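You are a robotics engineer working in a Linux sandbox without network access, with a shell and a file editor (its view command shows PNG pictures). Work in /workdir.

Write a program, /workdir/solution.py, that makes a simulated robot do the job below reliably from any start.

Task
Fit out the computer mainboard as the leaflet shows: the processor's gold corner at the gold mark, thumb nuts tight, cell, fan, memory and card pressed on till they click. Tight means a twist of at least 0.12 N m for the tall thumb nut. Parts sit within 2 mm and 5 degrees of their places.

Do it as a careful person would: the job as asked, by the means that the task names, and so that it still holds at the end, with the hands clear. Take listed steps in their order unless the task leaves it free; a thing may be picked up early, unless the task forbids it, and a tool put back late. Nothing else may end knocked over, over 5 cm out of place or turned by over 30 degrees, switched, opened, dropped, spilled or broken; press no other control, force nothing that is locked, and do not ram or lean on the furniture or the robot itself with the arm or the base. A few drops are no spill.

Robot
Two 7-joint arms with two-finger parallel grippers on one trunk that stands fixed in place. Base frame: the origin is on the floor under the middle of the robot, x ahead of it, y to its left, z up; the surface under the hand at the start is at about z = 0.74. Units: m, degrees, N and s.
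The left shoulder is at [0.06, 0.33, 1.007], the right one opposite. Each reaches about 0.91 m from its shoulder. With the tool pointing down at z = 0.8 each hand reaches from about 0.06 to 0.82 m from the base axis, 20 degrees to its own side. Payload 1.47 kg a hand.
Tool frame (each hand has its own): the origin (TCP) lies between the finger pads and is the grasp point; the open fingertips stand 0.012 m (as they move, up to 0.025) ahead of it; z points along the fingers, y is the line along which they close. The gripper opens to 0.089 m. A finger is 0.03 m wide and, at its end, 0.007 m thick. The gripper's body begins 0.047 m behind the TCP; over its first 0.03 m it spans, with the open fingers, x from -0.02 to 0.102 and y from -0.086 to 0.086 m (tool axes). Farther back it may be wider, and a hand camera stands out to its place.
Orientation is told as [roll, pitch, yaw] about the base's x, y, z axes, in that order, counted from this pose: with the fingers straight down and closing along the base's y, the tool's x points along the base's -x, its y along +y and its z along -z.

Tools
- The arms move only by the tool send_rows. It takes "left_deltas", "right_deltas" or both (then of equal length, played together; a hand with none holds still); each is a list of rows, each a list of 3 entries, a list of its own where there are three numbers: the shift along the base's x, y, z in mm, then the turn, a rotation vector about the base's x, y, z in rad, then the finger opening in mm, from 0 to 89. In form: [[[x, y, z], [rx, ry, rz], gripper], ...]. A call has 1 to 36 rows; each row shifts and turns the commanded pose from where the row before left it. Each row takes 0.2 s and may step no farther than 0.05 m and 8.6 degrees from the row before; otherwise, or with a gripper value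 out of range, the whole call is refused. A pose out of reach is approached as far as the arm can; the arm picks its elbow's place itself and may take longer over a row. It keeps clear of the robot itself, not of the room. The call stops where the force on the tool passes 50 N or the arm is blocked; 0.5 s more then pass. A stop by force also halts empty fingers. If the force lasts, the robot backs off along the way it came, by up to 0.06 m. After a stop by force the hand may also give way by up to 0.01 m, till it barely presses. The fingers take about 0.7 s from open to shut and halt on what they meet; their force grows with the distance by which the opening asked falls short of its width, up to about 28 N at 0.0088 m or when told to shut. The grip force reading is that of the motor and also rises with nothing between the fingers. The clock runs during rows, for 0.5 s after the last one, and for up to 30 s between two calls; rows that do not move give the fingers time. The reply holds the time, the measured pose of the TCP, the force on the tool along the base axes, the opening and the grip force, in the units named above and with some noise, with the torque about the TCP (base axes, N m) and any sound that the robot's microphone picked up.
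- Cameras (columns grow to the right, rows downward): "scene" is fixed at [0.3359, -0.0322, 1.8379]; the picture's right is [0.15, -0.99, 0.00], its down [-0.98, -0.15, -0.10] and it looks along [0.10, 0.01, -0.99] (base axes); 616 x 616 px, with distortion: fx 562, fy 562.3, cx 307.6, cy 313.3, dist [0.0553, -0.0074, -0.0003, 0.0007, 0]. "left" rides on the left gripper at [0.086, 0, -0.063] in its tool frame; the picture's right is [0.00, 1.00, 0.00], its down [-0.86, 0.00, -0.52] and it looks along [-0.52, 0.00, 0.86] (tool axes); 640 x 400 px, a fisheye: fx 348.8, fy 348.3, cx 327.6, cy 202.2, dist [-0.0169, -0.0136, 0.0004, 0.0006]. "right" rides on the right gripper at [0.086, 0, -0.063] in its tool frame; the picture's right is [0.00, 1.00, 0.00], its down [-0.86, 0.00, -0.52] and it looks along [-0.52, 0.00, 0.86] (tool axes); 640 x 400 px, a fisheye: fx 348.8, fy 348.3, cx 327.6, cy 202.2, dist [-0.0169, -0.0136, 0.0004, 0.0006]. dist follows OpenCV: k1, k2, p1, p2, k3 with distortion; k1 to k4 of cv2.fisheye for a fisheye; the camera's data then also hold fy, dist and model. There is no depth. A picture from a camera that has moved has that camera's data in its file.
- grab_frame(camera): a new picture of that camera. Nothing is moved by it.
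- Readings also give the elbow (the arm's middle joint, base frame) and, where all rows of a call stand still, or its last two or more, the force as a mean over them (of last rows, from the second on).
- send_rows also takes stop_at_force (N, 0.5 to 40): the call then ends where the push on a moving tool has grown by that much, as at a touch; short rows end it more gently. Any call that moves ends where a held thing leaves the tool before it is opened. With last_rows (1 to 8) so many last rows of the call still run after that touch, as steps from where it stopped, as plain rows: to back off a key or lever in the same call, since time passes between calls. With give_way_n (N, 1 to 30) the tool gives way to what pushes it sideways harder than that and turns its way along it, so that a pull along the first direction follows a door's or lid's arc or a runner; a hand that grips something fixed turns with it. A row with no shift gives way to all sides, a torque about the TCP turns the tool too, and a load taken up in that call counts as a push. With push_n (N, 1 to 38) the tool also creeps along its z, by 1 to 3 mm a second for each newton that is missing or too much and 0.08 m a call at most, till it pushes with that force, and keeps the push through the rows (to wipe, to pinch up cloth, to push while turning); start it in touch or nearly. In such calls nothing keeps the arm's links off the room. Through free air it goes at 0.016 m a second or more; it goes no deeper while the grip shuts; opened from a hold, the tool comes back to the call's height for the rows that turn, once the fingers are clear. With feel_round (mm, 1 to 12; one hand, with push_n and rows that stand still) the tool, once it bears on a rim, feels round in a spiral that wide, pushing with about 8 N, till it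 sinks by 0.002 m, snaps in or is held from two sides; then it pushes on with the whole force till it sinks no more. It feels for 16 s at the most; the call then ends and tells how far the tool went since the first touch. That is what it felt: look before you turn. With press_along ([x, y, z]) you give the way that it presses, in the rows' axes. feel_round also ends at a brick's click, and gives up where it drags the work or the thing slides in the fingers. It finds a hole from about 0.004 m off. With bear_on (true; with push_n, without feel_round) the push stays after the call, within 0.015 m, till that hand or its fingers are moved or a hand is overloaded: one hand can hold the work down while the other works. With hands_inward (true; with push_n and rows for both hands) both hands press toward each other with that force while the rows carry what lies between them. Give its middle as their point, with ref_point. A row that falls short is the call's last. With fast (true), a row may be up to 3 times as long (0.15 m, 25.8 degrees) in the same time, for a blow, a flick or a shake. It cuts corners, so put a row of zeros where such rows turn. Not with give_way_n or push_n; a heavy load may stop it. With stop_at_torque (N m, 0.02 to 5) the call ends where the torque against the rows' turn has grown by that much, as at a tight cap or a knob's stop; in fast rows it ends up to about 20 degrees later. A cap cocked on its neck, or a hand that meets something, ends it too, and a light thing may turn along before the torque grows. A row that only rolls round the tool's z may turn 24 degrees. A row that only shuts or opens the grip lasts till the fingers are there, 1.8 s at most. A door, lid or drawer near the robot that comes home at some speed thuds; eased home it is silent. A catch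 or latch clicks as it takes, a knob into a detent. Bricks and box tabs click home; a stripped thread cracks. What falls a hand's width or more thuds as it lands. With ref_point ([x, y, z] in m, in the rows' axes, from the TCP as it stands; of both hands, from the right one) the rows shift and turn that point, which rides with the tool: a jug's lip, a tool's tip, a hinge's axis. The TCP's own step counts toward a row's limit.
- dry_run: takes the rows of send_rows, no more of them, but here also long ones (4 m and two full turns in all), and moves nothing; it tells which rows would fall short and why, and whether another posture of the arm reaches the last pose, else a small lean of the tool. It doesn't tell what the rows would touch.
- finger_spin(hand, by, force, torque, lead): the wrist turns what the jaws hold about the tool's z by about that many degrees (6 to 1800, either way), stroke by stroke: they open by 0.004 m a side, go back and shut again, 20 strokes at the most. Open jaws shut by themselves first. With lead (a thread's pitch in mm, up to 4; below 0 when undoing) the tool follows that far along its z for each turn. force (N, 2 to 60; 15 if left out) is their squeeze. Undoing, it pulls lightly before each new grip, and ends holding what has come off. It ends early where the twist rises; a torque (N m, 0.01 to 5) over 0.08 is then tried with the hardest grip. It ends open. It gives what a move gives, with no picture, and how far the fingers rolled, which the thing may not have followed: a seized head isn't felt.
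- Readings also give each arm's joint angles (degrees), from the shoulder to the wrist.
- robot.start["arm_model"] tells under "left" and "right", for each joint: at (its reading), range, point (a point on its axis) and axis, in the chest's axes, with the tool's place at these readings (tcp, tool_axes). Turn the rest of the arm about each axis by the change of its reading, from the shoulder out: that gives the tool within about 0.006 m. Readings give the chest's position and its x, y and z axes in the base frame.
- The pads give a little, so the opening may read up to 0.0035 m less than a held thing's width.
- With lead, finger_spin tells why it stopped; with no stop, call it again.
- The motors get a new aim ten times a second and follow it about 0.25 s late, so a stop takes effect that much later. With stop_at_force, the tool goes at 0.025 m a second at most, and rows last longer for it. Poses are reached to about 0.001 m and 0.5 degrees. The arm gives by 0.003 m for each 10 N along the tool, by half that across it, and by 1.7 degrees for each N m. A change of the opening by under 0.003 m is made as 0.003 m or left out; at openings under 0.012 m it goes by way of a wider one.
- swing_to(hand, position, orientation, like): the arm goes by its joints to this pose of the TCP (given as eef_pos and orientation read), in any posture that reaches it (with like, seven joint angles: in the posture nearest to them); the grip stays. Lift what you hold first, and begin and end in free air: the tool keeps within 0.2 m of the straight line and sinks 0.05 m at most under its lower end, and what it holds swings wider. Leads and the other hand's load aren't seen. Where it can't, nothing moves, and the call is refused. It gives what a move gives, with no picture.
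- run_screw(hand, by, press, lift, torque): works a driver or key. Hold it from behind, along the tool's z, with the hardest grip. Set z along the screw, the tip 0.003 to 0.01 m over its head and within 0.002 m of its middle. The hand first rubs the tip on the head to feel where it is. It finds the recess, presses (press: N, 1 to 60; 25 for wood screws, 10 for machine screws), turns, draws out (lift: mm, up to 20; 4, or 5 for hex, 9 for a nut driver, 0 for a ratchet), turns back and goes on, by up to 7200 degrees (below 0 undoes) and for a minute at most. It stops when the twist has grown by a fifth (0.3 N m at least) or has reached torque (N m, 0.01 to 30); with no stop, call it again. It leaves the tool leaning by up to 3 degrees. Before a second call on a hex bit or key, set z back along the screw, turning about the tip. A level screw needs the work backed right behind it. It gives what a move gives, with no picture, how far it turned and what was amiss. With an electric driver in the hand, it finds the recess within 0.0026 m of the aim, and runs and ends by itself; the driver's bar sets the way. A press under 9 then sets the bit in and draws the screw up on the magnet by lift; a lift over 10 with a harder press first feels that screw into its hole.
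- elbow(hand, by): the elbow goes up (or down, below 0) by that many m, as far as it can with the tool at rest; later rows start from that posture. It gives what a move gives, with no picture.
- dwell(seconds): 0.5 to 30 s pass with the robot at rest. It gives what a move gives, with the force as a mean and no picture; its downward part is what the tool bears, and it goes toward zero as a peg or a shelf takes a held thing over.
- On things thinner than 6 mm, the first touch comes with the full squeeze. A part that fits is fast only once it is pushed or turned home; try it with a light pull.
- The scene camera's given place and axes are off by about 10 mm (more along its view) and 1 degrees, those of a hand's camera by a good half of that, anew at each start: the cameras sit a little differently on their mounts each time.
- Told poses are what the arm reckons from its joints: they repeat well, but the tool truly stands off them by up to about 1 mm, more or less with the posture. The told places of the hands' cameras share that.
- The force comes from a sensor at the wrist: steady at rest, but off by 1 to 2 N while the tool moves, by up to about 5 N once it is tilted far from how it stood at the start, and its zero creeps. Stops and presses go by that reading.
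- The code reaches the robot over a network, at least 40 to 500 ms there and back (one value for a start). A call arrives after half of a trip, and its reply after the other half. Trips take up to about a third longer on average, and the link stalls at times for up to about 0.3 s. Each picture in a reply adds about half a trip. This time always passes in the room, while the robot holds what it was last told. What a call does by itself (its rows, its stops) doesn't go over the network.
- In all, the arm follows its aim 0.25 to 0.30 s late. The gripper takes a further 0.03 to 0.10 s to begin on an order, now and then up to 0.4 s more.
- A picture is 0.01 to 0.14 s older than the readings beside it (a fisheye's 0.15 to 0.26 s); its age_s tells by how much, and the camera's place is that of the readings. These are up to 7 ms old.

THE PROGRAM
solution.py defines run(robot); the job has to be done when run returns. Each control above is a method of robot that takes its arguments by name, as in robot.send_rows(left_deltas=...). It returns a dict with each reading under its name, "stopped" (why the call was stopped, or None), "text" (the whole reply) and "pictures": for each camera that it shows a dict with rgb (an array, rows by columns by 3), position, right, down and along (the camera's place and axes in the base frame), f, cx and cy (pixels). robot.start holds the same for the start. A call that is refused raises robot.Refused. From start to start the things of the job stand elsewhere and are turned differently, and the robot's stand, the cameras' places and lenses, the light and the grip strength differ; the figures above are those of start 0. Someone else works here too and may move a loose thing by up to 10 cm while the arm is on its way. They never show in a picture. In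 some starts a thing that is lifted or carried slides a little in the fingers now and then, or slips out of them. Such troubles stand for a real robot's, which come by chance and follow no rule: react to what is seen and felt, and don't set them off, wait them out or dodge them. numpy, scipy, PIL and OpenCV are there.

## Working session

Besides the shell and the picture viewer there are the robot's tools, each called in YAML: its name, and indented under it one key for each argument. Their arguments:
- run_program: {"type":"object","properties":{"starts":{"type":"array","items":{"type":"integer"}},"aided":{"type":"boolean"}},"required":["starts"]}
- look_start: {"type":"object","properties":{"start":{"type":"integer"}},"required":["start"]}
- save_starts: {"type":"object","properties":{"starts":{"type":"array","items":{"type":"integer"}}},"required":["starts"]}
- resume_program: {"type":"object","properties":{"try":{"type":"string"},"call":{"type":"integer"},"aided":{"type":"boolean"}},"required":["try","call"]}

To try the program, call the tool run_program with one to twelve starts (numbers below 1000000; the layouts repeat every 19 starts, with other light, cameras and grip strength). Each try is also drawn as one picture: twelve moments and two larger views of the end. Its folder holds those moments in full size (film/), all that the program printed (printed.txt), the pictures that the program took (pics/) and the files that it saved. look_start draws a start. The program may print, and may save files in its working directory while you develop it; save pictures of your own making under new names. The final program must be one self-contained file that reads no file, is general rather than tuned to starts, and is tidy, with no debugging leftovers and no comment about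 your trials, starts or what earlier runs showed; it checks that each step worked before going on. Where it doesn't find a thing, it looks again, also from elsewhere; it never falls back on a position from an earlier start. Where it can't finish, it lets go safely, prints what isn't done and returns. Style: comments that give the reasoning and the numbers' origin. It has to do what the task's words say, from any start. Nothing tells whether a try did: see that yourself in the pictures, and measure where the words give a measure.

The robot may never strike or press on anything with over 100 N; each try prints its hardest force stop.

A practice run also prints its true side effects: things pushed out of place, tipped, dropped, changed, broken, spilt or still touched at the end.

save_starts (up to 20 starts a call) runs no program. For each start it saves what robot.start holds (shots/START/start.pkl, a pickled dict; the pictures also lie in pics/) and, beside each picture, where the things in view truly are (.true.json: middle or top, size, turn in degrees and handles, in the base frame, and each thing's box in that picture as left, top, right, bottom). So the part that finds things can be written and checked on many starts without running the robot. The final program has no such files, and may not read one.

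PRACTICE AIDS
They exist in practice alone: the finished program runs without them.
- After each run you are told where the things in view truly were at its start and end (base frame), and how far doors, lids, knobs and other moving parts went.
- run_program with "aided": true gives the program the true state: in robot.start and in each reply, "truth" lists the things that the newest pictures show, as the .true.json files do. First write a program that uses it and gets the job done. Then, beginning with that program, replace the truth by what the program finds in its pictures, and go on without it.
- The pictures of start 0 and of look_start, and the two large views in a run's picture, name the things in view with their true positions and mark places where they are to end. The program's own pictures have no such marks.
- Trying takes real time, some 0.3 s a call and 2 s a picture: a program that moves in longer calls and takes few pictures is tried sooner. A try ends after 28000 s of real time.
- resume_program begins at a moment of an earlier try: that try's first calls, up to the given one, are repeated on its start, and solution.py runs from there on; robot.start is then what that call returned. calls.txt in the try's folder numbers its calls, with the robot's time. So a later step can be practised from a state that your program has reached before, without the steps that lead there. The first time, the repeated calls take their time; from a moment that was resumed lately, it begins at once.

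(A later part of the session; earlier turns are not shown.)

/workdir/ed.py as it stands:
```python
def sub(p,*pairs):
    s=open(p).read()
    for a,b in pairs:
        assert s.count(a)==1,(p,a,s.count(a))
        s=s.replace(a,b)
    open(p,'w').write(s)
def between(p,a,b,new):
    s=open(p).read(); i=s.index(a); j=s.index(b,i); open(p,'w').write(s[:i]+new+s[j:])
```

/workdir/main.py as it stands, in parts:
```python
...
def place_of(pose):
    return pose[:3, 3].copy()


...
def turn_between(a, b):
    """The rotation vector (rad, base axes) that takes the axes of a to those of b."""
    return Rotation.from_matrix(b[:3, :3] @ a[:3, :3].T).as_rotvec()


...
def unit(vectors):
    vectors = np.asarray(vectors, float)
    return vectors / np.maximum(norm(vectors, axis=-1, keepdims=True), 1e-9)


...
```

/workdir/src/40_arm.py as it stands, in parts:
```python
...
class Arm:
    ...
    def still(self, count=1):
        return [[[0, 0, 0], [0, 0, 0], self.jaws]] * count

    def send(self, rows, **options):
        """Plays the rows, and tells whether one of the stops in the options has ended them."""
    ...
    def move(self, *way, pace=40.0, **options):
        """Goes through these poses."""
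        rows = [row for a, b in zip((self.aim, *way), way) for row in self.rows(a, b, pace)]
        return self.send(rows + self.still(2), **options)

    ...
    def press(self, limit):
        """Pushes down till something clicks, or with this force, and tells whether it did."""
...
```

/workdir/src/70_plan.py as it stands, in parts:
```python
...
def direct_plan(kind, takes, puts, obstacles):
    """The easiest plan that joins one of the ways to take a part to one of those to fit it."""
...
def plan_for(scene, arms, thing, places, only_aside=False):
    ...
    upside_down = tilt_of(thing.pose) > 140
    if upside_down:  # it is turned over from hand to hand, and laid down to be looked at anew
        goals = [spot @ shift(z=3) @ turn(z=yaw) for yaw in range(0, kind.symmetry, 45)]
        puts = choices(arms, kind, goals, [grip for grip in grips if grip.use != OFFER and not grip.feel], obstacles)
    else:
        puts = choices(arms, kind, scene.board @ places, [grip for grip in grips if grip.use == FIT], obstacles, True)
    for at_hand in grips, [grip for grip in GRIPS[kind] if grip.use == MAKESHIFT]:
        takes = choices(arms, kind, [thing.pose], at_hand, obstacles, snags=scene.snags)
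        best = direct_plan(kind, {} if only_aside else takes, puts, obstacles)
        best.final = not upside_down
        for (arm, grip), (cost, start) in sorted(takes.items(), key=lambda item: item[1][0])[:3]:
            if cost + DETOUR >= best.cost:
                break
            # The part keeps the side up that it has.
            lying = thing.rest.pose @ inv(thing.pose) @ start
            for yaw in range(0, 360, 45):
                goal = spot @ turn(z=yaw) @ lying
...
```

```bash
cd /workdir; python3 - <<'E'
from ed import *
sub('src/70_plan.py',("direct_plan(kind, {} if only_aside else takes, puts, obstacles)","direct_plan(kind, {} if only_aside or thing.rest.leaning else takes, puts, obstacles)"))
E
python3 -c "import dev"; (for k in cell "memory stick" card; do python3 e1.py "$k" | tail -3; done > /tmp/e1_before_a.txt 2>&1 &  sleep 3; for k in "thumb nut" spacer processor "heat sink" fan; do python3 e1.py "$k" | tail -3; done > /tmp/e1_before_b.txt 2>&1; wait); cat /tmp/e1_before_*.txt | cut -c1-400
```

```text
9 median [0.66 1.  ] >2.5: 0 min share [0.98 1.   1.   1.   1.   1.  ] 2s
16 median [0.82 0.7 ] >2.5: 0 min share [0.61 0.65 0.66 0.67 0.67 0.68] 12s
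7 median [0.84 0.78] >2.5: 0 min share [0.71 0.73 0.77 0.78 0.79 0.81] 10s
22_3 633 [ 0.6  2.8 -3.5] 0.87
22_8 358 [ 1.4 -1.   3. ] 0.88
62 median [0.93 0.71] >2.5: 3 min share [0.57 0.57 0.58 0.58 0.58 0.58] 46s
36 median [0.54 0.92] >2.5: 0 min share [0.88 0.88 0.89 0.89 0.89 0.89] 7s
9 median [0.65 0.84] >2.5: 0 min share [0.82 0.82 0.82 0.83 0.84 0.84] 5s
10 median [0.9 0.8] >2.5: 0 min share [0.75 0.76 0.79 0.79 0.79 0.8 ] 8s
8 median [0.88 0.96] >2.5: 0 min share [0.93 0.93 0.94 0.96 0.96 0.97] 2s
```

```bash
cd /workdir; for r in runs/026_start*; do echo $r; awk '/@ PLAN memory/{f=1} /@ PLAN card/{f=0} f' $r/log.txt | grep -E "@ (press|release|lowered)" | cut -c1-90 | tr '\n' ';' ; echo; done
```

```text
runs/026_start191
@ lowered False [54.9 21.7  9.1] yaw 0.0 tilt 0.2;@ press from [54.9 21.7  9.1] yaw 0.0 tilt 0.2;@ pressed True [54.  22.3  0.2] yaw -0.2 tilt 1.0;@ release [54.  22.3  0.2] yaw -0.2 tilt 1.0;@ lowered False [73.1 20.8  9.4] yaw -0.4 tilt 0.2;@ press from [73.1 20.8  9.4] yaw -0.4 tilt 0.2;@ pressed True [73.1 22.1  0.3] yaw -0.5 tilt 0.7;@ release [73.1 22.1  0.3] yaw -0.5 tilt 0.7;
runs/026_start195
@ lowered False [54.  20.9 10. ] yaw -0.1 tilt 0.2;@ press from [54.  20.9 10. ] yaw -0.1 tilt 0.2;@ pressed False [54.3 21.2  3.6] yaw -0.1 tilt 1.2;@ lowered False [54.2 21.3  9.2] yaw 0.1 tilt 0.4;@ press from [54.2 21.3  9.2] yaw 0.1 tilt 0.4;@ pressed False [54.8 21.8  4.1] yaw -0.0 tilt 1.1;@ lowered False [54.  21.9 10.2] yaw -0.0 tilt 0.2;@ press from [54.  21.9 10.2] yaw -0.0 tilt 0.2;@ pressed True [54.  21.   0.2] yaw -0.2 tilt 0.9;@ release [54.  21.   0.2] yaw -0.2 tilt 0.9;@ lowered False [73.1 20.9  9.8] yaw -0.0 tilt 0.2;@ press from [73.1 20.9  9.8] yaw -0.0 tilt 0.2;@ pressed False [74.5 21.4  4. ] yaw 0.1 tilt 1.2;@ lowered False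 [73.4 21.7 10. ] yaw -0.1 tilt 0.2;@ press from [73.4 21.7 10. ] yaw -0.1 tilt 0.2;@ pressed False [74.6 21.1  3.9] yaw 0.0 tilt 1.3;@ lowered False [73.5 20.6 10. ] yaw 0.2 tilt 0.5;@ press from [73.5 20.6 10. ] yaw 0.2 tilt 0.5;@ pressed True [73.6 20.9 -0.6] yaw 0.2 tilt 1.5;@ release [73.6 20.9 -0.6] yaw 0.2 tilt 1.5;
runs/026_start196
@ lowered False [53.2 21.4  9.5] yaw 0.1 tilt 0.2;@ press from [53.2 21.4  9.5] yaw 0.1 tilt 0.2;@ pressed True [54.3 21.6  1.2] yaw -0.2 tilt 0.7;@ release [54.3 21.6  1.2] yaw -0.2 tilt 0.7;@ lowered False [73.  21.4 10.1] yaw 0.1 tilt 0.4;@ press from [73.  21.4 10.1] yaw 0.1 tilt 0.4;@ pressed True [72.6 21.9  0.8] yaw 0.0 tilt 1.1;@ release [72.6 21.9  0.8] yaw 0.0 tilt 1.1;
runs/026_start199
@ release [-126.8  202.6  -15.3] yaw -83.9 tilt 0.3;@ release [-146.   244.8   63.6] yaw 5.7 tilt 45.8;@ lowered False [53.7 21.1  9.6] yaw 0.1 tilt 0.6;@ press from [53.7 21.1  9.6] yaw 0.1 tilt 0.6;@ pressed True [53.6 22.5  1.3] yaw 0.0 tilt 0.9;@ release [53.6 22.5  1.3] yaw 0.0 tilt 0.9;@ release [-126.6  203.3  -14.5] yaw -83.8 tilt 0.2;@ release [-147.4  243.9   61.4] yaw 5.8 tilt 45.3;@ lowered False [72.8 21.4 10.1] yaw 0.2 tilt 0.2;@ press from [72.8 21.4 10.1] yaw 0.2 tilt 0.2;@ pressed True [73.1 21.9  0.7] yaw 0.2 tilt 0.7;@ release [73.1 21.9  0.7] yaw 0.2 tilt 0.7;
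runs/026_start200
@ lowered False [73.5 21.5  9.9] yaw 0.3 tilt 0.4;@ press from [73.5 21.5  9.9] yaw 0.3 tilt 0.4;@ pressed True [73.2 22.3  1.3] yaw 0.1 tilt 1.0;@ release [73.2 22.3  1.3] yaw 0.1 tilt 1.0;@ lowered False [53.9 21.3 10.4] yaw 0.1 tilt 0.3;@ press from [53.9 21.3 10.4] yaw 0.1 tilt 0.3;@ pressed True [54.  22.7  0.4] yaw 0.2 tilt 0.9;@ release [54.  22.7  0.4] yaw 0.2 tilt 0.9;
runs/026_start204
@ lowered False [53.9 21.3 10.2] yaw -0.1 tilt 0.1;@ press from [53.9 21.3 10.2] yaw -0.1 tilt 0.1;@ pressed True [53.8 22.1  1.2] yaw -0.1 tilt 0.5;@ release [53.8 22.1  1.2] yaw -0.1 tilt 0.5;@ lowered True [72.9 21.5  8.8] yaw 0.2 tilt 0.5;@ press from [72.9 21.5  8.8] yaw 0.2 tilt 0.5;@ pressed True [72.4 22.1  1. ] yaw 0.2 tilt 0.9;@ release [72.4 22.1  1. ] yaw 0.2 tilt 0.9;
runs/026_start205
@ lowered False [54.1 21.4 10.4] yaw 0.0 tilt 0.3;@ press from [54.1 21.4 10.4] yaw 0.0 tilt 0.3;@ pressed True [54.2 22.1  0.7] yaw 0.2 tilt 0.4;@ release [54.2 22.1  0.7] yaw 0.2 tilt 0.4;@ lowered False [73.1 21.7 10.2] yaw 0.1 tilt 0.1;@ press from [73.1 21.7 10.2] yaw 0.1 tilt 0.1;@ pressed True [73.4 21.6  0.4] yaw -0.1 tilt 1.0;@ release [73.4 21.6  0.4] yaw -0.1 tilt 1.0;
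runs/026_start206

runs/026_start207
@ lowered True [53.6 20.1 12.3] yaw 0.2 tilt 0.1;@ lowered True [53.6 20.7 12.2] yaw -0.1 tilt 0.2;@ lowered False [53.4 21.2  9.7] yaw 0.1 tilt 0.3;@ press from [53.4 21.2  9.7] yaw 0.1 tilt 0.3;@ pressed True [53.8 21.8  1.9] yaw 0.1 tilt 0.7;@ release [53.8 21.8  1.9] yaw 0.1 tilt 0.7;@ lowered False [73.8 21.1  9.4] yaw 0.3 tilt 0.4;@ press from [73.8 21.1  9.4] yaw 0.3 tilt 0.4;@ pressed True [73.2 21.9  1.3] yaw 0.1 tilt 0.4;@ release [73.2 21.9  1.3] yaw 0.1 tilt 0.4;
runs/026_start208
```

```bash
cd /workdir; for s in 195 207; do awk '/@ PLAN memory/{f=1} /@ PLAN card/{f=0} f' runs/026_start$s/log.txt | awk '/@ press from/{f=1} f; /@ pressed/{f=0}' | sed -e 's/send_ //; s/ rows / /; s/, /,/g; s/([0-9.]*s)$//; s/ t=[0-9]*//; s/ q \[[^]]*\]//; s/ 0deg//; s/  */ /g' | cut -c1-190; done | head -90
```

```text
@ press from [54. 20.9 10. ] yaw -0.1 tilt 0.2
#836 R 3 [ 0. 0. -1.5] g0.0 -> [567.0,150.9,816.2] [0.1,1.8,-4.2] F [0.4,0.6,-0.2] T [-0.01,0.35,0.02] o6.6 27.3 
#837 R 3 [-0.3 0.1 -1.5] g0.0 -> [567.0,150.8,815.3] [0.1,1.7,-4.2] F [0.4,0.6,0.8] T [-0.02,0.33,0.01] o6.6 27.5 
#838 R 3 [-0.6 -0.1 -1.5] g0.0 -> [566.9,150.6,814.2] [0.5,1.6,-4.3] F [1.9,0.8,2.2] T [0.04,0.34,0.04] o6.6 28.3 
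#839 R 3 [-0.5 -0.3 -3. ] g0.0 -> [566.8,150.6,813.9] [0.5,1.5,-4.3] F [1.0,0.1,4.4] T [-0.01,0.33,0.01] o6.6 28.0 
#840 R 3 [-0.7 -0.5 -3. ] g0.0 -> [566.9,150.5,813.5] [0.7,1.4,-4.3] F [1.6,0.9,7.2] T [0.06,0.35,0.0] o6.6 27.6 
#841 R 3 [-0.5 -0.3 -3. ] g0.0 -> [566.7,150.6,812.3] [0.7,1.3,-4.3] F [0.4,-0.1,9.2] T [0.02,0.34,-0.01] o6.6 27.9 
#842 R 3 [-0.8 -0.5 -3. ] g0.0 -> [566.8,150.5,812.0] [0.8,1.4,-4.3] F [1.7,-0.4,11.7] T [0.0,0.47,0.02] o6.6 27.5 
#843 R 3 [-0.5 -0.6 -3. ] g0.0 -> [566.7,150.3,811.9] [1.0,1.4,-4.3] F [1.8,-0.3,14.8] T [0.03,0.57,0.03] o6.6 27.6 
#844 R 3 [-0.5 -0.5 -3. ] g0.0 -> [566.9,150.1,811.3] [1.0,1.3,-4.3] F [0.3,-1.4,18.3] T [-0.06,0.59,0.02] o6.6 27.8 
#845 R 3 [-0.8 -0.8 -3. ] g0.0 -> [566.9,150.1,811.2] [1.1,1.1,-4.3] F [0.6,-1.3,21.0] T [-0.06,0.51,0.02] o6.6 27.5 
#846 R 7 [ 4.7 3.1 18.9] 1deg g0.0 -> [566.8,149.9,811.2] [1.0,0.9,-4.2] F [2.1,0.6,-0.3] T [0.04,0.33,0.02] o6.6 27.9 
@ pressed False [54.3 21.2 3.6] yaw -0.1 tilt 1.2
@ press from [54.2 21.3 9.2] yaw 0.1 tilt 0.4
#868 R 3 [ 0. 0. -1.5] g0.0 -> [567.7,150.5,815.7] [-0.1,1.8,-3.6] F [2.0,0.6,-0.8] T [-0.02,0.35,0.0] o6.6 27.8 
#869 R 3 [ 0. 0.1 -1.5] g0.0 -> [567.5,151.0,814.7] [-0.1,1.8,-3.7] F [1.6,0.2,1.8] T [0.01,0.34,-0.01] o6.6 27.7 
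#870 R 3 [-0.3 -0.2 -1.5] g0.0 -> [567.6,151.1,814.2] [-0.1,1.8,-3.7] F [1.4,0.2,2.5] T [-0.06,0.35,-0.01] o6.6 27.4 
#871 R 3 [-0.5 -0.4 -3. ] g0.0 -> [567.3,150.8,813.7] [0.0,1.6,-3.7] F [1.9,0.0,5.6] T [-0.03,0.38,-0.01] o6.6 27.2 
#872 R 3 [-0.4 -0.5 -3. ] g0.0 -> [567.3,150.8,813.3] [0.1,1.6,-3.7] F [0.0,-0.3,8.0] T [-0.07,0.37,-0.02] o6.6 27.8 
#873 R 3 [-0.8 -0.5 -3. ] g0.0 -> [567.2,151.0,812.6] [0.2,1.2,-3.7] F [-0.3,-0.8,10.9] T [-0.08,0.21,-0.04] o6.6 28.3 
#874 R 3 [-0.9 -0.6 -3. ] g0.0 -> [567.0,150.9,812.2] [0.4,0.9,-3.7] F [-0.7,-0.4,13.5] T [-0.06,0.15,-0.06] o6.6 28.0 
#875 R 3 [-1. -0.6 -3. ] g0.0 -> [566.3,150.8,811.7] [0.6,0.8,-3.8] F [0.1,-0.4,15.4] T [-0.07,0.18,-0.03] o6.6 28.0 
#876 R 3 [-0.8 -0.6 -3. ] g0.0 -> [566.3,150.6,811.7] [0.8,0.9,-3.8] F [1.0,-0.3,18.5] T [-0.04,0.29,-0.03] o6.6 27.8 
#877 R 3 [-0.6 -0.5 -3. ] g0.0 -> [566.3,150.5,811.6] [0.9,0.8,-3.8] F [1.4,-0.3,21.9] T [-0.04,0.34,-0.01] o6.6 27.8 
#878 R 8 [ 3.9 4.1 19.9] 1deg g0.0 -> [566.2,150.4,811.6] [0.9,0.8,-3.8] F [2.1,0.3,2.0] T [0.01,0.35,0.0] o6.6 27.6 
@ pressed False [54.8 21.8 4.1] yaw -0.0 tilt 1.1
@ press from [54. 21.9 10.2] yaw -0.0 tilt 0.2
#900 R 3 [ 0. 0. -1.5] g0.0 -> [567.5,149.6,815.5] [0.1,2.1,-3.8] F [3.5,0.2,-0.1] T [-0.03,0.36,0.0] o6.6 28.3 
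#901 R 3 [ 0.3 -0. -1.5] g0.0 -> [567.5,150.2,814.7] [0.1,2.2,-3.7] F [3.1,0.0,1.2] T [-0.04,0.36,0.02] o6.6 27.8 
#902 R 3 [ 0. -0.3 -1.5] g0.0 -> [567.7,150.0,814.3] [0.2,2.1,-3.8] F [4.3,0.9,2.4] T [0.01,0.41,-0.02] o6.6 27.4 
#903 R 3 [ 0. -0.3 -3. ] g0.0 -> [567.5,150.2,813.4] [0.3,2.1,-3.7] F [3.0,1.2,4.4] T [0.0,0.4,-0.03] o6.6 27.5 
#904 R 3 [-0.2 -0.3 -3. ] g0.0 -> [567.5,150.4,813.0] [0.3,2.0,-3.7] F [0.8,-0.5,8.5] T [-0.12,0.35,-0.02] o6.6 27.7 
#905 R 3 [-0.7 -0.6 -3. ] g0.0 -> [567.2,150.5,812.1] [0.4,1.7,-3.8] F [1.0,-0.7,10.8] T [-0.11,0.29,-0.04] o6.6 27.4 
#906 R 3 [-0.6 -0.6 -3. ] g0.0 -> [567.1,150.7,811.8] [0.4,1.5,-3.8] F [-1.4,-1.3,14.5] T [-0.15,0.18,-0.08] o6.6 27.8 
#907 R 3 [-1.1 -0.8 -3. ] g0.0 -> [566.7,150.5,811.1] [0.7,1.3,-3.8] F [1.0,0.0,15.3] T [-0.1,0.17,-0.08] o6.6 28.2 
#908 R 3 [-0.6 -0.5 -3. ] g0.0 -> [566.8,149.6,807.5] [0.7,1.4,-3.8] F [1.6,-0.2,15.2] T [-0.09,0.3,-0.06] o6.6 28.1 ['heard: snap'] 
#909 R 6 [ 2.8 2.8 13. ] 1deg g0.0 -> [566.7,149.6,807.5] [0.7,1.5,-3.9] F [2.7,0.4,0.0] T [-0.07,0.34,-0.01] o6.6 27.7 
@ pressed True [54. 21. 0.2] yaw -0.2 tilt 0.9
@ press from [73.1 20.9 9.8] yaw -0.0 tilt 0.2
#944 R 3 [ 0. 0. -1.5] g0.0 -> [566.2,169.7,817.6] [0.4,1.1,-3.8] F [1.1,0.6,-0.3] T [-0.07,0.35,0.01] o6.6 28.1 
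#945 R 3 [-0.2 0. -1.5] g0.0 -> [566.2,169.8,817.1] [0.4,1.0,-3.9] F [1.0,0.7,0.9] T [-0.12,0.35,-0.01] o6.6 27.5 
#946 R 3 [-0.4 -0.2 -1.5] g0.0 -> [566.2,170.0,816.6] [0.4,1.0,-3.9] F [1.1,0.5,2.0] T [-0.13,0.36,-0.01] o6.6 27.7 
#947 R 3 [-0.6 -0.4 -3. ] g0.0 -> [566.0,169.9,816.1] [0.6,0.9,-3.9] F [2.2,0.6,4.2] T [-0.1,0.41,0.0] o6.6 27.4 
#948 R 3 [-0.4 -0.4 -3. ] g0.0 -> [565.9,169.7,815.6] [0.8,0.7,-3.9] F [2.0,1.2,7.3] T [-0.07,0.37,0.0] o6.6 27.6 
#949 R 3 [-0.4 -0.3 -3. ] g0.0 -> [565.8,170.0,814.6] [0.8,0.5,-3.9] F [0.0,-0.2,9.8] T [-0.15,0.29,-0.03] o6.6 27.9 
#950 R 3 [-0.8 -0.6 -3. ] g0.0 -> [565.6,170.0,814.3] [0.9,0.3,-3.9] F [0.7,0.2,11.5] T [-0.15,0.22,-0.05] o6.6 28.1 
#951 R 3 [-0.7 -0.5 -3. ] g0.0 -> [565.5,169.7,814.2] [1.2,0.2,-3.9] F [0.9,0.5,14.5] T [-0.1,0.26,-0.05] o6.6 28.3 
#952 R 3 [-0.7 -0.4 -3. ] g0.0 -> [565.5,170.1,814.1] [1.1,0.2,-3.9] F [0.1,-1.3,17.9] T [-0.16,0.38,-0.04] o6.6 28.0 
#953 R 3 [-0.8 -0.8 -3. ] g0.0 -> [565.3,169.9,814.0] [1.4,0.1,-3.9] F [0.0,-1.0,21.6] T [-0.14,0.36,0.0] o6.6 28.1 
#954 R 8 [ 4.2 4.1 19.8] 2deg g0.0 -> [565.3,169.9,813.9] [1.2,0.1,-3.8] F [0.0,-0.4,1.0] T [-0.14,0.4,0.0] o6.6 27.5 
@ pressed False [74.5 21.4 4. ] yaw 0.1 tilt 1.2
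@ press from [73.4 21.7 10. ] yaw -0.1 tilt 0.2
#976 R 3 [ 0. 0. -1.5] g0.0 -> [565.6,169.5,818.2] [0.5,0.8,-4.1] F [2.3,0.6,-1.3] T [-0.1,0.38,0.0] o6.6 27.5 
#977 R 3 [ 0. 0.1 -1.5] g0.0 -> [565.9,169.5,817.7] [0.6,0.8,-4.2] F [3.1,0.6,-0.1] T [-0.07,0.34,-0.02] o6.6 27.5 
#978 R 3 [ 0.2 0.1 -1.5] g0.0 -> [565.8,169.7,816.8] [0.6,0.8,-4.1] F [2.3,0.1,1.9] T [-0.07,0.33,-0.01] o6.6 28.4 
#979 R 3 [-0.4 -0.4 -3. ] g0.0 -> [565.7,170.0,816.1] [0.7,0.7,-4.1] F [2.8,0.2,4.0] T [-0.09,0.35,0.0] o6.6 27.4 
#980 R 3 [-0.3 -0.4 -3. ] g0.0 -> [565.6,170.2,815.7] [0.7,0.6,-4.2] F [1.3,-0.9,6.8] T [-0.17,0.34,-0.02] o6.6 27.6 
#981 R 3 [-0.6 -0.6 -3. ] g0.0 -> [565.4,170.0,814.4] [1.0,0.5,-4.1] F [2.2,0.3,8.7] T [-0.1,0.36,-0.02] o6.6 27.3 
#982 R 3 [-0.4 -0.4 -3. ] g0.0 -> [565.4,170.0,814.1] [1.0,0.5,-4.1] F [1.8,-0.7,11.8] T [-0.16,0.47,-0.01] o6.6 28.1 
#983 R 3 [-0.5 -0.6 -3. ] g0.0 -> [565.4,169.9,814.1] [1.2,0.5,-4.1] F [1.8,-1.0,14.9] T [-0.18,0.51,0.0] o6.6 27.4 
#984 R 3 [-0.5 -0.7 -3. ] g0.0 -> [565.3,169.8,814.0] [1.4,0.3,-4.1] F [1.5,-0.7,18.3] T [-0.17,0.53,0.01] o6.6 27.1 
#985 R 3 [-0.6 -0.6 -3. ] g0.0 -> [565.4,169.6,814.1] [1.5,0.1,-4.1] F [2.2,-0.4,19.8] T [-0.16,0.48,0.05] o6.6 27.8 
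#986 R 8 [ 2.9 3.6 19.8] 1deg g0.0 -> [565.4,169.8,814.1] [1.4,0.1,-4.0] F [2.8,0.5,0.0] T [-0.12,0.33,0.0] o6.6 27.6 
@ pressed False [74.6 21.1 3.9] yaw 0.0 tilt 1.3
@ press from [73.5 20.6 10. ] yaw 0.2 tilt 0.5
#1008 R 3 [ 0. 0. -1.5] g0.0 -> [566.1,169.0,817.7] [0.7,1.0,-3.8] F [1.8,0.6,-1.0] T [-0.08,0.38,-0.01] o6.6 27.7 
#1009 R 3 [-0.1 0.1 -1.5] g0.0 -> [566.1,169.1,817.3] [0.7,0.9,-3.8] F [1.7,0.5,0.2] T [-0.06,0.36,-0.02] o6.6 27.2 
#1010 R 3 [-0.1 0.1 -1.5] g0.0 -> [566.1,169.4,816.7] [0.7,0.9,-3.8] F [1.5,0.3,1.7] T [-0.08,0.37,-0.01] o6.6 28.0 
#1011 R 3 [-0.4 -0.2 -1.5] g0.0 -> [565.7,169.1,816.0] [0.9,0.8,-3.8] F [2.2,0.2,2.7] T [-0.04,0.34,-0.01] o6.6 27.7 
#1012 R 3 [-0.4 -0.4 -3. ] g0.0 -> [565.7,169.1,815.6] [1.0,0.7,-3.8] F [1.1,0.3,5.4] T [-0.08,0.37,-0.02] o6.6 28.0 
#1013 R 3 [-0.7 -0.4 -3. ] g0.0 -> [565.5,169.0,815.4] [1.1,0.6,-3.8] F [1.8,0.4,8.0] T [-0.04,0.39,-0.03] o6.6 28.0 
#1014 R 3 [-0.5 -0.4 -3. ] g0.0 -> [565.4,169.0,814.1] [1.3,0.5,-3.8] F [2.4,0.3,9.5] T [-0.02,0.4,-0.01] o6.6 27.9 
#1015 R 3 [-0.4 -0.4 -3. ] g0.0 -> [565.3,169.1,813.8] [1.3,0.3,-3.8] F [0.6,-0.9,12.3] T [-0.11,0.32,-0.05] o6.6 27.5 
#1016 R 3 [-0.8 -0.6 -3. ] g0.0 -> [565.1,169.4,813.2] [1.5,0.1,-3.8] F [0.3,-0.6,15.9] T [-0.11,0.24,-0.07] o6.6 27.8 
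#1017 R 3 [-0.8 -0.6 -3. ] g0.0 -> [565.1,168.8,809.4] [1.4,0.1,-3.8] F [2.5,0.3,14.6] T [-0.01,0.23,-0.02] o6.6 28.2 ['heard: snap'] 
#1018 R 6 [ 3.6 3. 14.1] 1deg g0.0 -> [565.1,168.7,809.4] [1.4,0.1,-3.8] F [2.8,0.6,-0.3] T [-0.04,0.41,-0.01] o6.6 27.2 
@ pressed True [73.6 20.9 -0.6] yaw 0.2 tilt 1.5
@ press from [53.4 21.2 9.7] yaw 0.1 tilt 0.3
#879 R 3 [ 0. 0. -1.5] g0.0 -> [645.7,-1.1,818.2] [-0.2,-1.5,-177.9] F [-1.0,0.1,1.9] T [-0.05,-0.09,-0.04] o6.8 27.6 
#880 R 3 [-0.1 -0. -1.5] g0.0 -> [645.7,-1.0,817.3] [-0.2,-1.4,-177.9] F [-1.5,0.0,3.4] T [-0.07,-0.09,-0.05] o6.8 27.5 
#881 R 3 [-0.7 -0.3 -3. ] g0.0 -> [645.6,-1.0,816.5] [-0.3,-1.3,-177.9] F [-1.2,0.1,6.1] T [-0.06,-0.09,-0.04] o6.8 27.2 
#882 R 3 [-0.7 -0.3 -3. ] g0.0 -> [645.3,-1.0,815.9] [-0.4,-1.1,-177.9] F [-1.6,-0.1,9.3] T [-0.04,-0.07,-0.05] o6.8 28.1 
#883 R 3 [-0.8 -0.4 -3. ] g0.0 -> [645.2,-1.4,815.0] [-0.5,-1.0,-177.8] F [-0.6,0.6,10.4] T [-0.06,-0.06,0.01] o6.8 27.8 
#884 R 3 [-0.6 -0.2 -3. ] g0.0 -> [645.2,-1.6,814.3] [-0.5,-0.8,-177.8] F [-2.9,-0.3,14.2] T [-0.13,-0.09,0.02] o6.8 27.5 
#885 R 3 [-1. -0.4 -3. ] g0.0 -> [645.8,-1.8,811.6] [-0.6,-1.0,-177.9] F [2.7,0.8,12.4] T [-0.04,0.12,-0.02] o6.8 27.7 ['heard: snap'] 
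#886 R 5 [ 4.2 1.8 10.9] 1deg g0.0 -> [646.0,-2.0,811.2] [-0.6,-1.1,-177.9] F [-0.2,0.7,0.5] T [-0.03,-0.44,-0.06] o6.8 28.5 
@ pressed True [53.8 21.8 1.9] yaw 0.1 tilt 0.7
@ press from [73.8 21.1 9.4] yaw 0.3 tilt 0.4
#920 R 3 [ 0. 0. -1.5] g0.0 -> [645.3,-20.5,817.7] [-0.2,0.0,-177.6] F [1.1,-0.3,2.2] T [-0.11,-0.07,-0.01] o6.8 28.0 
#921 R 3 [ 0. -0.3 -1.5] g0.0 -> [645.2,-20.2,816.7] [-0.2,-0.1,-177.6] F [-0.2,-0.3,3.6] T [-0.1,-0.1,-0.03] o6.8 28.0 
```

```bash
cd /workdir; python3 - <<'E'
from ed import *
between('src/40_arm.py',"    def press(self, limit):","        self.move(self.pose, pace=4)\n        return self.clicks",
'''    def press(self, limit):
        """Pushes down till something clicks, or with this force, and tells whether it did."""
        clicks, unloaded, start = self.clicks, self.force, self.pose
        outward = unit((place_of(self.pose) - self.chain.shoulder) * [1, 1, 0])
        for _ in range(25):
            force = self.force - unloaded
            # A part clicks a millimetre or two before it is home, so it is pushed on firmly.
            if force[2] > (16 if self.clicks > clicks else limit):
                break
            # The joints give so that a push downward also pushes outward and tilts the tool, which
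            # would jam the part. So the aim gives way to the side force, a fifth of each step goes
            # inward, and the tilt is taken back.
            down = 3.0 if force[2] > 3 else 1.5
            travel = 0.2 * force * [1, 1, 0] - down * (UP + 0.2 * outward * (force[2] > 2))
            rotation = 0.5 * turn_between(self.pose, start) * [1, 1, 0]
            self.send([[(travel / 2).tolist(), (rotation / 2).tolist(), self.jaws]] * 2 + self.still())
''')
E
echo '{"p":0,"order":[[["processor",1],["cell",1],["memory stick",2],["card",1]]]}' > inject.json; python3 -c "import dev"
```

```text
(no output)
```

run_program:
  starts: [195,206,208,199]
  aided: true

```text
start 195: the program ran to its end; ended at 647 s after 335 calls; force stops 0; side effects: none; picture: runs/027_start195/film.png
truly, at the start (base frame, m): computer mainboard middle [0.583, 0.095, 0.761], turned 86.0 degrees; processor middle [0.56, 0.305, 0.753], turned -90.0 degrees; finned heat sink middle [0.38, -0.037, 0.759], turned -39.0 degrees; nylon spacer middle [0.497, 0.241, 0.746], turned 135.0 degrees; nylon spacer middle [0.592, 0.455, 0.75], turned -160.0 degrees; nylon spacer middle [0.494, 0.392, 0.746], turned -54.0 degrees; nylon spacer middle [0.396, 0.262, 0.746], turned 52.0 degrees; coin cell middle [0.56, 0.39, 0.753], turned -90.0 degrees; tall thumb nut middle [0.821, 0.373, 0.747], turned 72.0 degrees; tall thumb nut middle [0.743, 0.323, 0.749], turned 149.0 degrees; tall thumb nut middle [0.663, 0.306, 0.752], turned 54.0 degrees; tall thumb nut middle [0.754, 0.201, 0.748], turned -47.0 degrees; square fan middle [0.494, -0.227, 0.747], turned -58.0 degrees; memory stick middle [0.656, -0.062, 0.761], turned -89.0 degrees; memory stick middle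 [0.657, -0.104, 0.761], turned -89.0 degrees; network card middle [0.738, -0.22, 0.751], turned 16.0 degrees
truly, at the end (base frame, m): computer mainboard middle [0.583, 0.095, 0.761], turned 86.0 degrees; processor middle [0.55, 0.079, 0.762], turned 86.0 degrees; finned heat sink middle [0.38, -0.037, 0.759], turned -39.0 degrees; nylon spacer middle [0.497, 0.241, 0.746], turned 135.0 degrees; nylon spacer middle [0.592, 0.455, 0.75], turned -160.0 degrees; nylon spacer middle [0.494, 0.392, 0.746], turned -54.0 degrees; nylon spacer middle [0.396, 0.262, 0.746], turned 52.0 degrees; coin cell middle [0.621, 0.034, 0.759], turned 87.0 degrees; tall thumb nut middle [0.821, 0.373, 0.747], turned 72.0 degrees; tall thumb nut middle [0.743, 0.323, 0.749], turned -123.0 degrees; tall thumb nut middle [0.662, 0.307, 0.751], turned 119.0 degrees; tall thumb nut middle [0.754, 0.201, 0.748], turned -47.0 degrees; square fan middle [0.494, -0.227, 0.747], turned -58.0 degrees; memory stick middle [0.566, 0.169, 0.774], turned 86.0 degrees; memory stick middle [0.565, 0.15, 0.774], turned 86.0 degrees; network card middle [0.653, 0.061, 0.789], turned 86.0 degrees

start 206: the program ran to its end; ended at 564 s after 323 calls; force stops 0; side effects: none; picture: runs/027_start206/film.png
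truly, at the start (base frame, m): computer mainboard middle [0.605, 0.005, 0.761], turned -87.0 degrees; processor middle [0.457, 0.239, 0.753], turned -98.0 degrees; finned heat sink middle [0.453, -0.182, 0.759], turned -165.0 degrees; nylon spacer middle [0.758, 0.063, 0.746], turned -136.0 degrees; nylon spacer middle [0.592, 0.224, 0.75], turned -92.0 degrees; nylon spacer middle [0.759, -0.057, 0.746], turned -165.0 degrees; nylon spacer middle [0.563, 0.248, 0.75], turned -171.0 degrees; coin cell middle [0.469, 0.323, 0.753], turned -98.0 degrees; tall thumb nut middle [0.727, 0.304, 0.747], turned 142.0 degrees; tall thumb nut middle [0.639, 0.328, 0.75], turned -23.0 degrees; tall thumb nut middle [0.754, 0.172, 0.748], turned -57.0 degrees; tall thumb nut middle [0.666, 0.178, 0.748], turned 160.0 degrees; square fan middle [0.449, -0.295, 0.747], turned 54.0 degrees; memory stick middle [0.66, -0.191, 0.761], turned -85.0 degrees; memory stick middle [0.663, -0.233, 0.761], turned -85.0 degrees; network card middle [0.716, -0.299, 0.752], turned 57.0 degrees
truly, at the end (base frame, m): computer mainboard middle [0.605, 0.005, 0.761], turned -87.0 degrees; processor middle [0.636, 0.025, 0.762], turned -87.0 degrees; finned heat sink middle [0.453, -0.182, 0.759], turned -165.0 degrees; nylon spacer middle [0.758, 0.063, 0.746], turned -136.0 degrees; nylon spacer middle [0.592, 0.224, 0.75], turned -92.0 degrees; nylon spacer middle [0.759, -0.057, 0.746], turned -165.0 degrees; nylon spacer middle [0.563, 0.248, 0.75], turned -171.0 degrees; coin cell middle [0.56, 0.061, 0.759], turned 111.0 degrees; tall thumb nut middle [0.727, 0.304, 0.747], turned 142.0 degrees; tall thumb nut middle [0.639, 0.328, 0.75], turned -23.0 degrees; tall thumb nut middle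 [0.754, 0.172, 0.748], turned -57.0 degrees; tall thumb nut middle [0.666, 0.178, 0.748], turned 160.0 degrees; square fan middle [0.449, -0.295, 0.747], turned 54.0 degrees; memory stick middle [0.631, -0.067, 0.774], turned -87.0 degrees; memory stick middle [0.63, -0.048, 0.774], turned -87.0 degrees; network card middle [0.532, 0.031, 0.789], turned -87.0 degrees

start 208: the program ran to its end; ended at 625 s after 374 calls; force stops 0; side effects: none; picture: runs/027_start208/film.png
truly, at the start (base frame, m): computer mainboard middle [0.643, 0.056, 0.761], turned -94.0 degrees; processor middle [0.56, 0.255, 0.753], turned -90.0 degrees; finned heat sink middle [0.461, -0.171, 0.759], turned -163.0 degrees; nylon spacer middle [0.483, 0.421, 0.746], turned -123.0 degrees; nylon spacer middle [0.456, 0.249, 0.746], turned -30.0 degrees; nylon spacer middle [0.45, 0.145, 0.746], turned 86.0 degrees; nylon spacer middle [0.753, 0.245, 0.746], turned -159.0 degrees; coin cell middle [0.56, 0.34, 0.753], turned -90.0 degrees; tall thumb nut middle [0.784, 0.361, 0.748], turned 136.0 degrees; tall thumb nut middle [0.733, 0.31, 0.749], turned -164.0 degrees; tall thumb nut middle [0.696, 0.286, 0.766], turned 90.0 degrees; tall thumb nut middle [0.649, 0.259, 0.752], turned -76.0 degrees; square fan middle [0.418, -0.287, 0.747], turned 102.0 degrees; memory stick middle [0.683, -0.105, 0.761], turned -90.0 degrees; memory stick middle [0.683, -0.147, 0.761], turned -90.0 degrees; network card middle [0.814, -0.298, 0.748], turned -151.0 degrees
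truly, at the end (base frame, m): computer mainboard middle [0.643, 0.056, 0.761], turned -94.0 degrees; processor middle [0.676, 0.071, 0.762], turned -94.0 degrees; finned heat sink middle [0.461, -0.171, 0.759], turned -163.0 degrees; nylon spacer middle [0.483, 0.421, 0.746], turned -123.0 degrees; nylon spacer middle [0.456, 0.249, 0.746], turned -30.0 degrees; nylon spacer middle [0.45, 0.145, 0.746], turned 86.0 degrees; nylon spacer middle [0.753, 0.245, 0.746], turned -159.0 degrees; coin cell middle [0.605, 0.116, 0.759], turned 176.0 degrees; tall thumb nut middle [0.784, 0.361, 0.748], turned 136.0 degrees; tall thumb nut middle [0.733, 0.31, 0.749], turned -66.0 degrees; tall thumb nut middle [0.696, 0.286, 0.766], turned 90.0 degrees; tall thumb nut middle [0.651, 0.259, 0.751], turned -11.0 degrees; square fan middle [0.418, -0.287, 0.747], turned 102.0 degrees; memory stick middle [0.661, 0.001, 0.774], turned -93.0 degrees; memory stick middle [0.66, -0.019, 0.774], turned -94.0 degrees; network card middle [0.573, 0.09, 0.789], turned -94.0 degrees

start 199: the program ran to its end; ended at 706 s after 420 calls; force stops 0; side effects: none; picture: runs/027_start199/film.png
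truly, at the start (base frame, m): computer mainboard middle [0.656, 0.104, 0.761], turned 84.0 degrees; processor middle [0.521, 0.297, 0.753], turned -84.0 degrees; finned heat sink middle [0.452, 0.184, 0.759], turned 0.0 degrees; nylon spacer middle [0.597, 0.494, 0.746], turned 96.0 degrees; nylon spacer middle [0.731, 0.37, 0.746], turned 139.0 degrees; nylon spacer middle [0.603, 0.368, 0.75], turned -83.0 degrees; nylon spacer middle [0.51, 0.413, 0.75], turned -130.0 degrees; coin cell middle [0.512, 0.382, 0.753], turned -84.0 degrees; tall thumb nut middle [0.666, 0.545, 0.747], turned 51.0 degrees; tall thumb nut middle [0.781, 0.376, 0.747], turned -67.0 degrees; tall thumb nut middle [0.653, 0.341, 0.766], turned 96.0 degrees; tall thumb nut middle [0.732, 0.334, 0.748], turned 179.0 degrees; square fan middle [0.551, -0.306, 0.747], turned -66.0 degrees; memory stick middle [0.688, -0.065, 0.761], turned -95.0 degrees; memory stick middle [0.684, -0.107, 0.761], turned -95.0 degrees; network card middle [0.754, -0.222, 0.751], turned 81.0 degrees
truly, at the end (base frame, m): computer mainboard middle [0.656, 0.104, 0.761], turned 84.0 degrees; processor middle [0.622, 0.09, 0.762], turned 84.0 degrees; finned heat sink middle [0.452, 0.184, 0.759], turned 0.0 degrees; nylon spacer middle [0.597, 0.494, 0.746], turned 96.0 degrees; nylon spacer middle [0.731, 0.37, 0.746], turned 139.0 degrees; nylon spacer middle [0.603, 0.368, 0.75], turned -83.0 degrees; nylon spacer middle [0.51, 0.413, 0.75], turned -130.0 degrees; coin cell middle [0.692, 0.042, 0.759], turned 163.0 degrees; tall thumb nut middle [0.666, 0.545, 0.747], turned 51.0 degrees; tall thumb nut middle [0.781, 0.376, 0.747], turned -67.0 degrees; tall thumb nut middle [0.653, 0.341, 0.766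], turned 96.0 degrees; tall thumb nut middle [0.732, 0.334, 0.748], turned 179.0 degrees; square fan middle [0.551, -0.306, 0.747], turned -66.0 degrees; memory stick middle [0.64, 0.159, 0.774], turned 84.0 degrees; memory stick middle [0.642, 0.178, 0.774], turned 84.0 degrees; network card middle [0.724, 0.067, 0.789], turned 84.0 degrees
```

```bash
cd /workdir; python3 sm.py 27; grep -l leant runs/027*/log.txt; for r in runs/027_start*; do echo $r; grep -E "@ (press|lowered)" $r/log.txt | cut -c3-60 | tr '\n' ';' ; echo; done
```

```text
== 027_start195 +processor +cell +stick oth +stick +card 
  END left: {'spacer': 4, 'heat sink': 1, 'thumb nut': 4, 'fan': 1} calls 335 663 s wall, 56 s cpu 214 MB
== 027_start199 +processor +cell stage +stick stage +stick +card 
  END left: {'spacer': 4, 'heat sink': 1, 'thumb nut': 4, 'fan': 1} calls 420 745 s wall, 69 s cpu 212 MB
== 027_start206 +processor +cell +stickx2 +card 
  END left: {'spacer': 4, 'heat sink': 1, 'thumb nut': 4, 'fan': 1} calls 323 595 s wall, 53 s cpu 207 MB
== 027_start208 +processor +cell +stickx2 stage +card 
  END left: {'spacer': 4, 'heat sink': 1, 'thumb nut': 4, 'fan': 1} calls 374 647 s wall, 57 s cpu 203 MB
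runs/027_start195
lowered True [-18.1  31.9   5. ] yaw -0.0 tilt 0.3;lowered True [-57.9 -42.6   4.1] yaw -179.9 tilt 0.2;press_cell;press from ;pressed True ;lowered False [53.8 20.7  9.7] yaw 0.0 tilt 0.1;press from [53.8 20.7  9.7] yaw 0.0 tilt 0.1;pressed True [54.  22.2  0.4] yaw -0.2 tilt 0.8;lowered False [72.5 21.7 10.2] yaw 0.1 tilt 0.4;press from [72.5 21.7 10.2] yaw 0.1 tilt 0.4;pressed True [72.7 21.9  0.4] yaw -0.1 tilt 0.1;lowered False [-22.  -77.8   3.8] yaw -0.4 tilt 0.1;press from [-22.  -77.8   3.8] yaw -0.4 tilt 0.1;pressed True [-21.6 -78.2   0.7] yaw -0.3 tilt 0.4;
runs/027_start199
lowered True [-17.8  32.3   4.6] yaw -0.0 tilt 0.3;lowered True [-58.1 -43.1   5.2] yaw -90.1 tilt 0.4;press_cell;press from ;pressed True ;lowered False [54.6 21.6  9.4] yaw -0.2 tilt 0.5;press from [54.6 21.6  9.4] yaw -0.2 tilt 0.5;pressed True [53.9 22.3  0.9] yaw -0.1 tilt 0.2;lowered False [73.  21.   9.4] yaw 0.1 tilt 0.3;press from [73.  21.   9.4] yaw 0.1 tilt 0.3;pressed True [72.7 22.   0.6] yaw 0.1 tilt 0.7;lowered False [-21.5 -77.9   4.2] yaw -0.4 tilt 0.0;press from [-21.5 -77.9   4.2] yaw -0.4 tilt 0.0;pressed True [-21.8 -78.4   0.7] yaw -0.2 tilt 0.6;
runs/027_start206
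lowered True [-17.9  32.3   4.8] yaw -0.1 tilt 0.0;lowered True [-58.4 -41.9   3.7] yaw 0.2 tilt 0.1;press_cell;press from ;pressed True ;lowered False [54.3 21.1  8.7] yaw -0.0 tilt 0.3;press from [54.3 21.1  8.7] yaw -0.0 tilt 0.3;pressed True [54.5 21.5  0. ] yaw -0.1 tilt 0.2;lowered False [73.  21.3  9.2] yaw 0.1 tilt 0.1;press from [73.  21.3  9.2] yaw 0.1 tilt 0.1;pressed True [73.4 22.   0.3] yaw -0.2 tilt 0.3;lowered False [-22.1 -77.6   3.8] yaw -0.4 tilt 0.2;press from [-22.1 -77.6   3.8] yaw -0.4 tilt 0.2;pressed True [-21.8 -77.5   0.4] yaw -0.3 tilt 0.4;
runs/027_start208
lowered False [-17.5  32.2   4.5] yaw -0.3 tilt 0.3;lowered True [-58.2 -41.9   4.1] yaw 0.1 tilt 0.2;press_cell;press from ;pressed False ;press_cell;press from ;pressed True ;lowered False [53.9 22.1  9.5] yaw 0.3 tilt 0.1;press from [53.9 22.1  9.5] yaw 0.3 tilt 0.1;pressed True [54.5 21.6 -0.8] yaw 0.2 tilt 0.2;lowered False [72.9 21.1 10.3] yaw -0.3 tilt 0.3;press from [72.9 21.1 10.3] yaw -0.3 tilt 0.3;pressed True [73.4 21.9  0.2] yaw -0.3 tilt 0.6;lowered False [-22.4 -78.1   4. ] yaw 0.2 tilt 0.3;press from [-22.4 -78.1   4. ] yaw 0.2 tilt 0.3;pressed True [-22.6 -77.8   0.5] yaw 0.2 tilt 0.8;
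```

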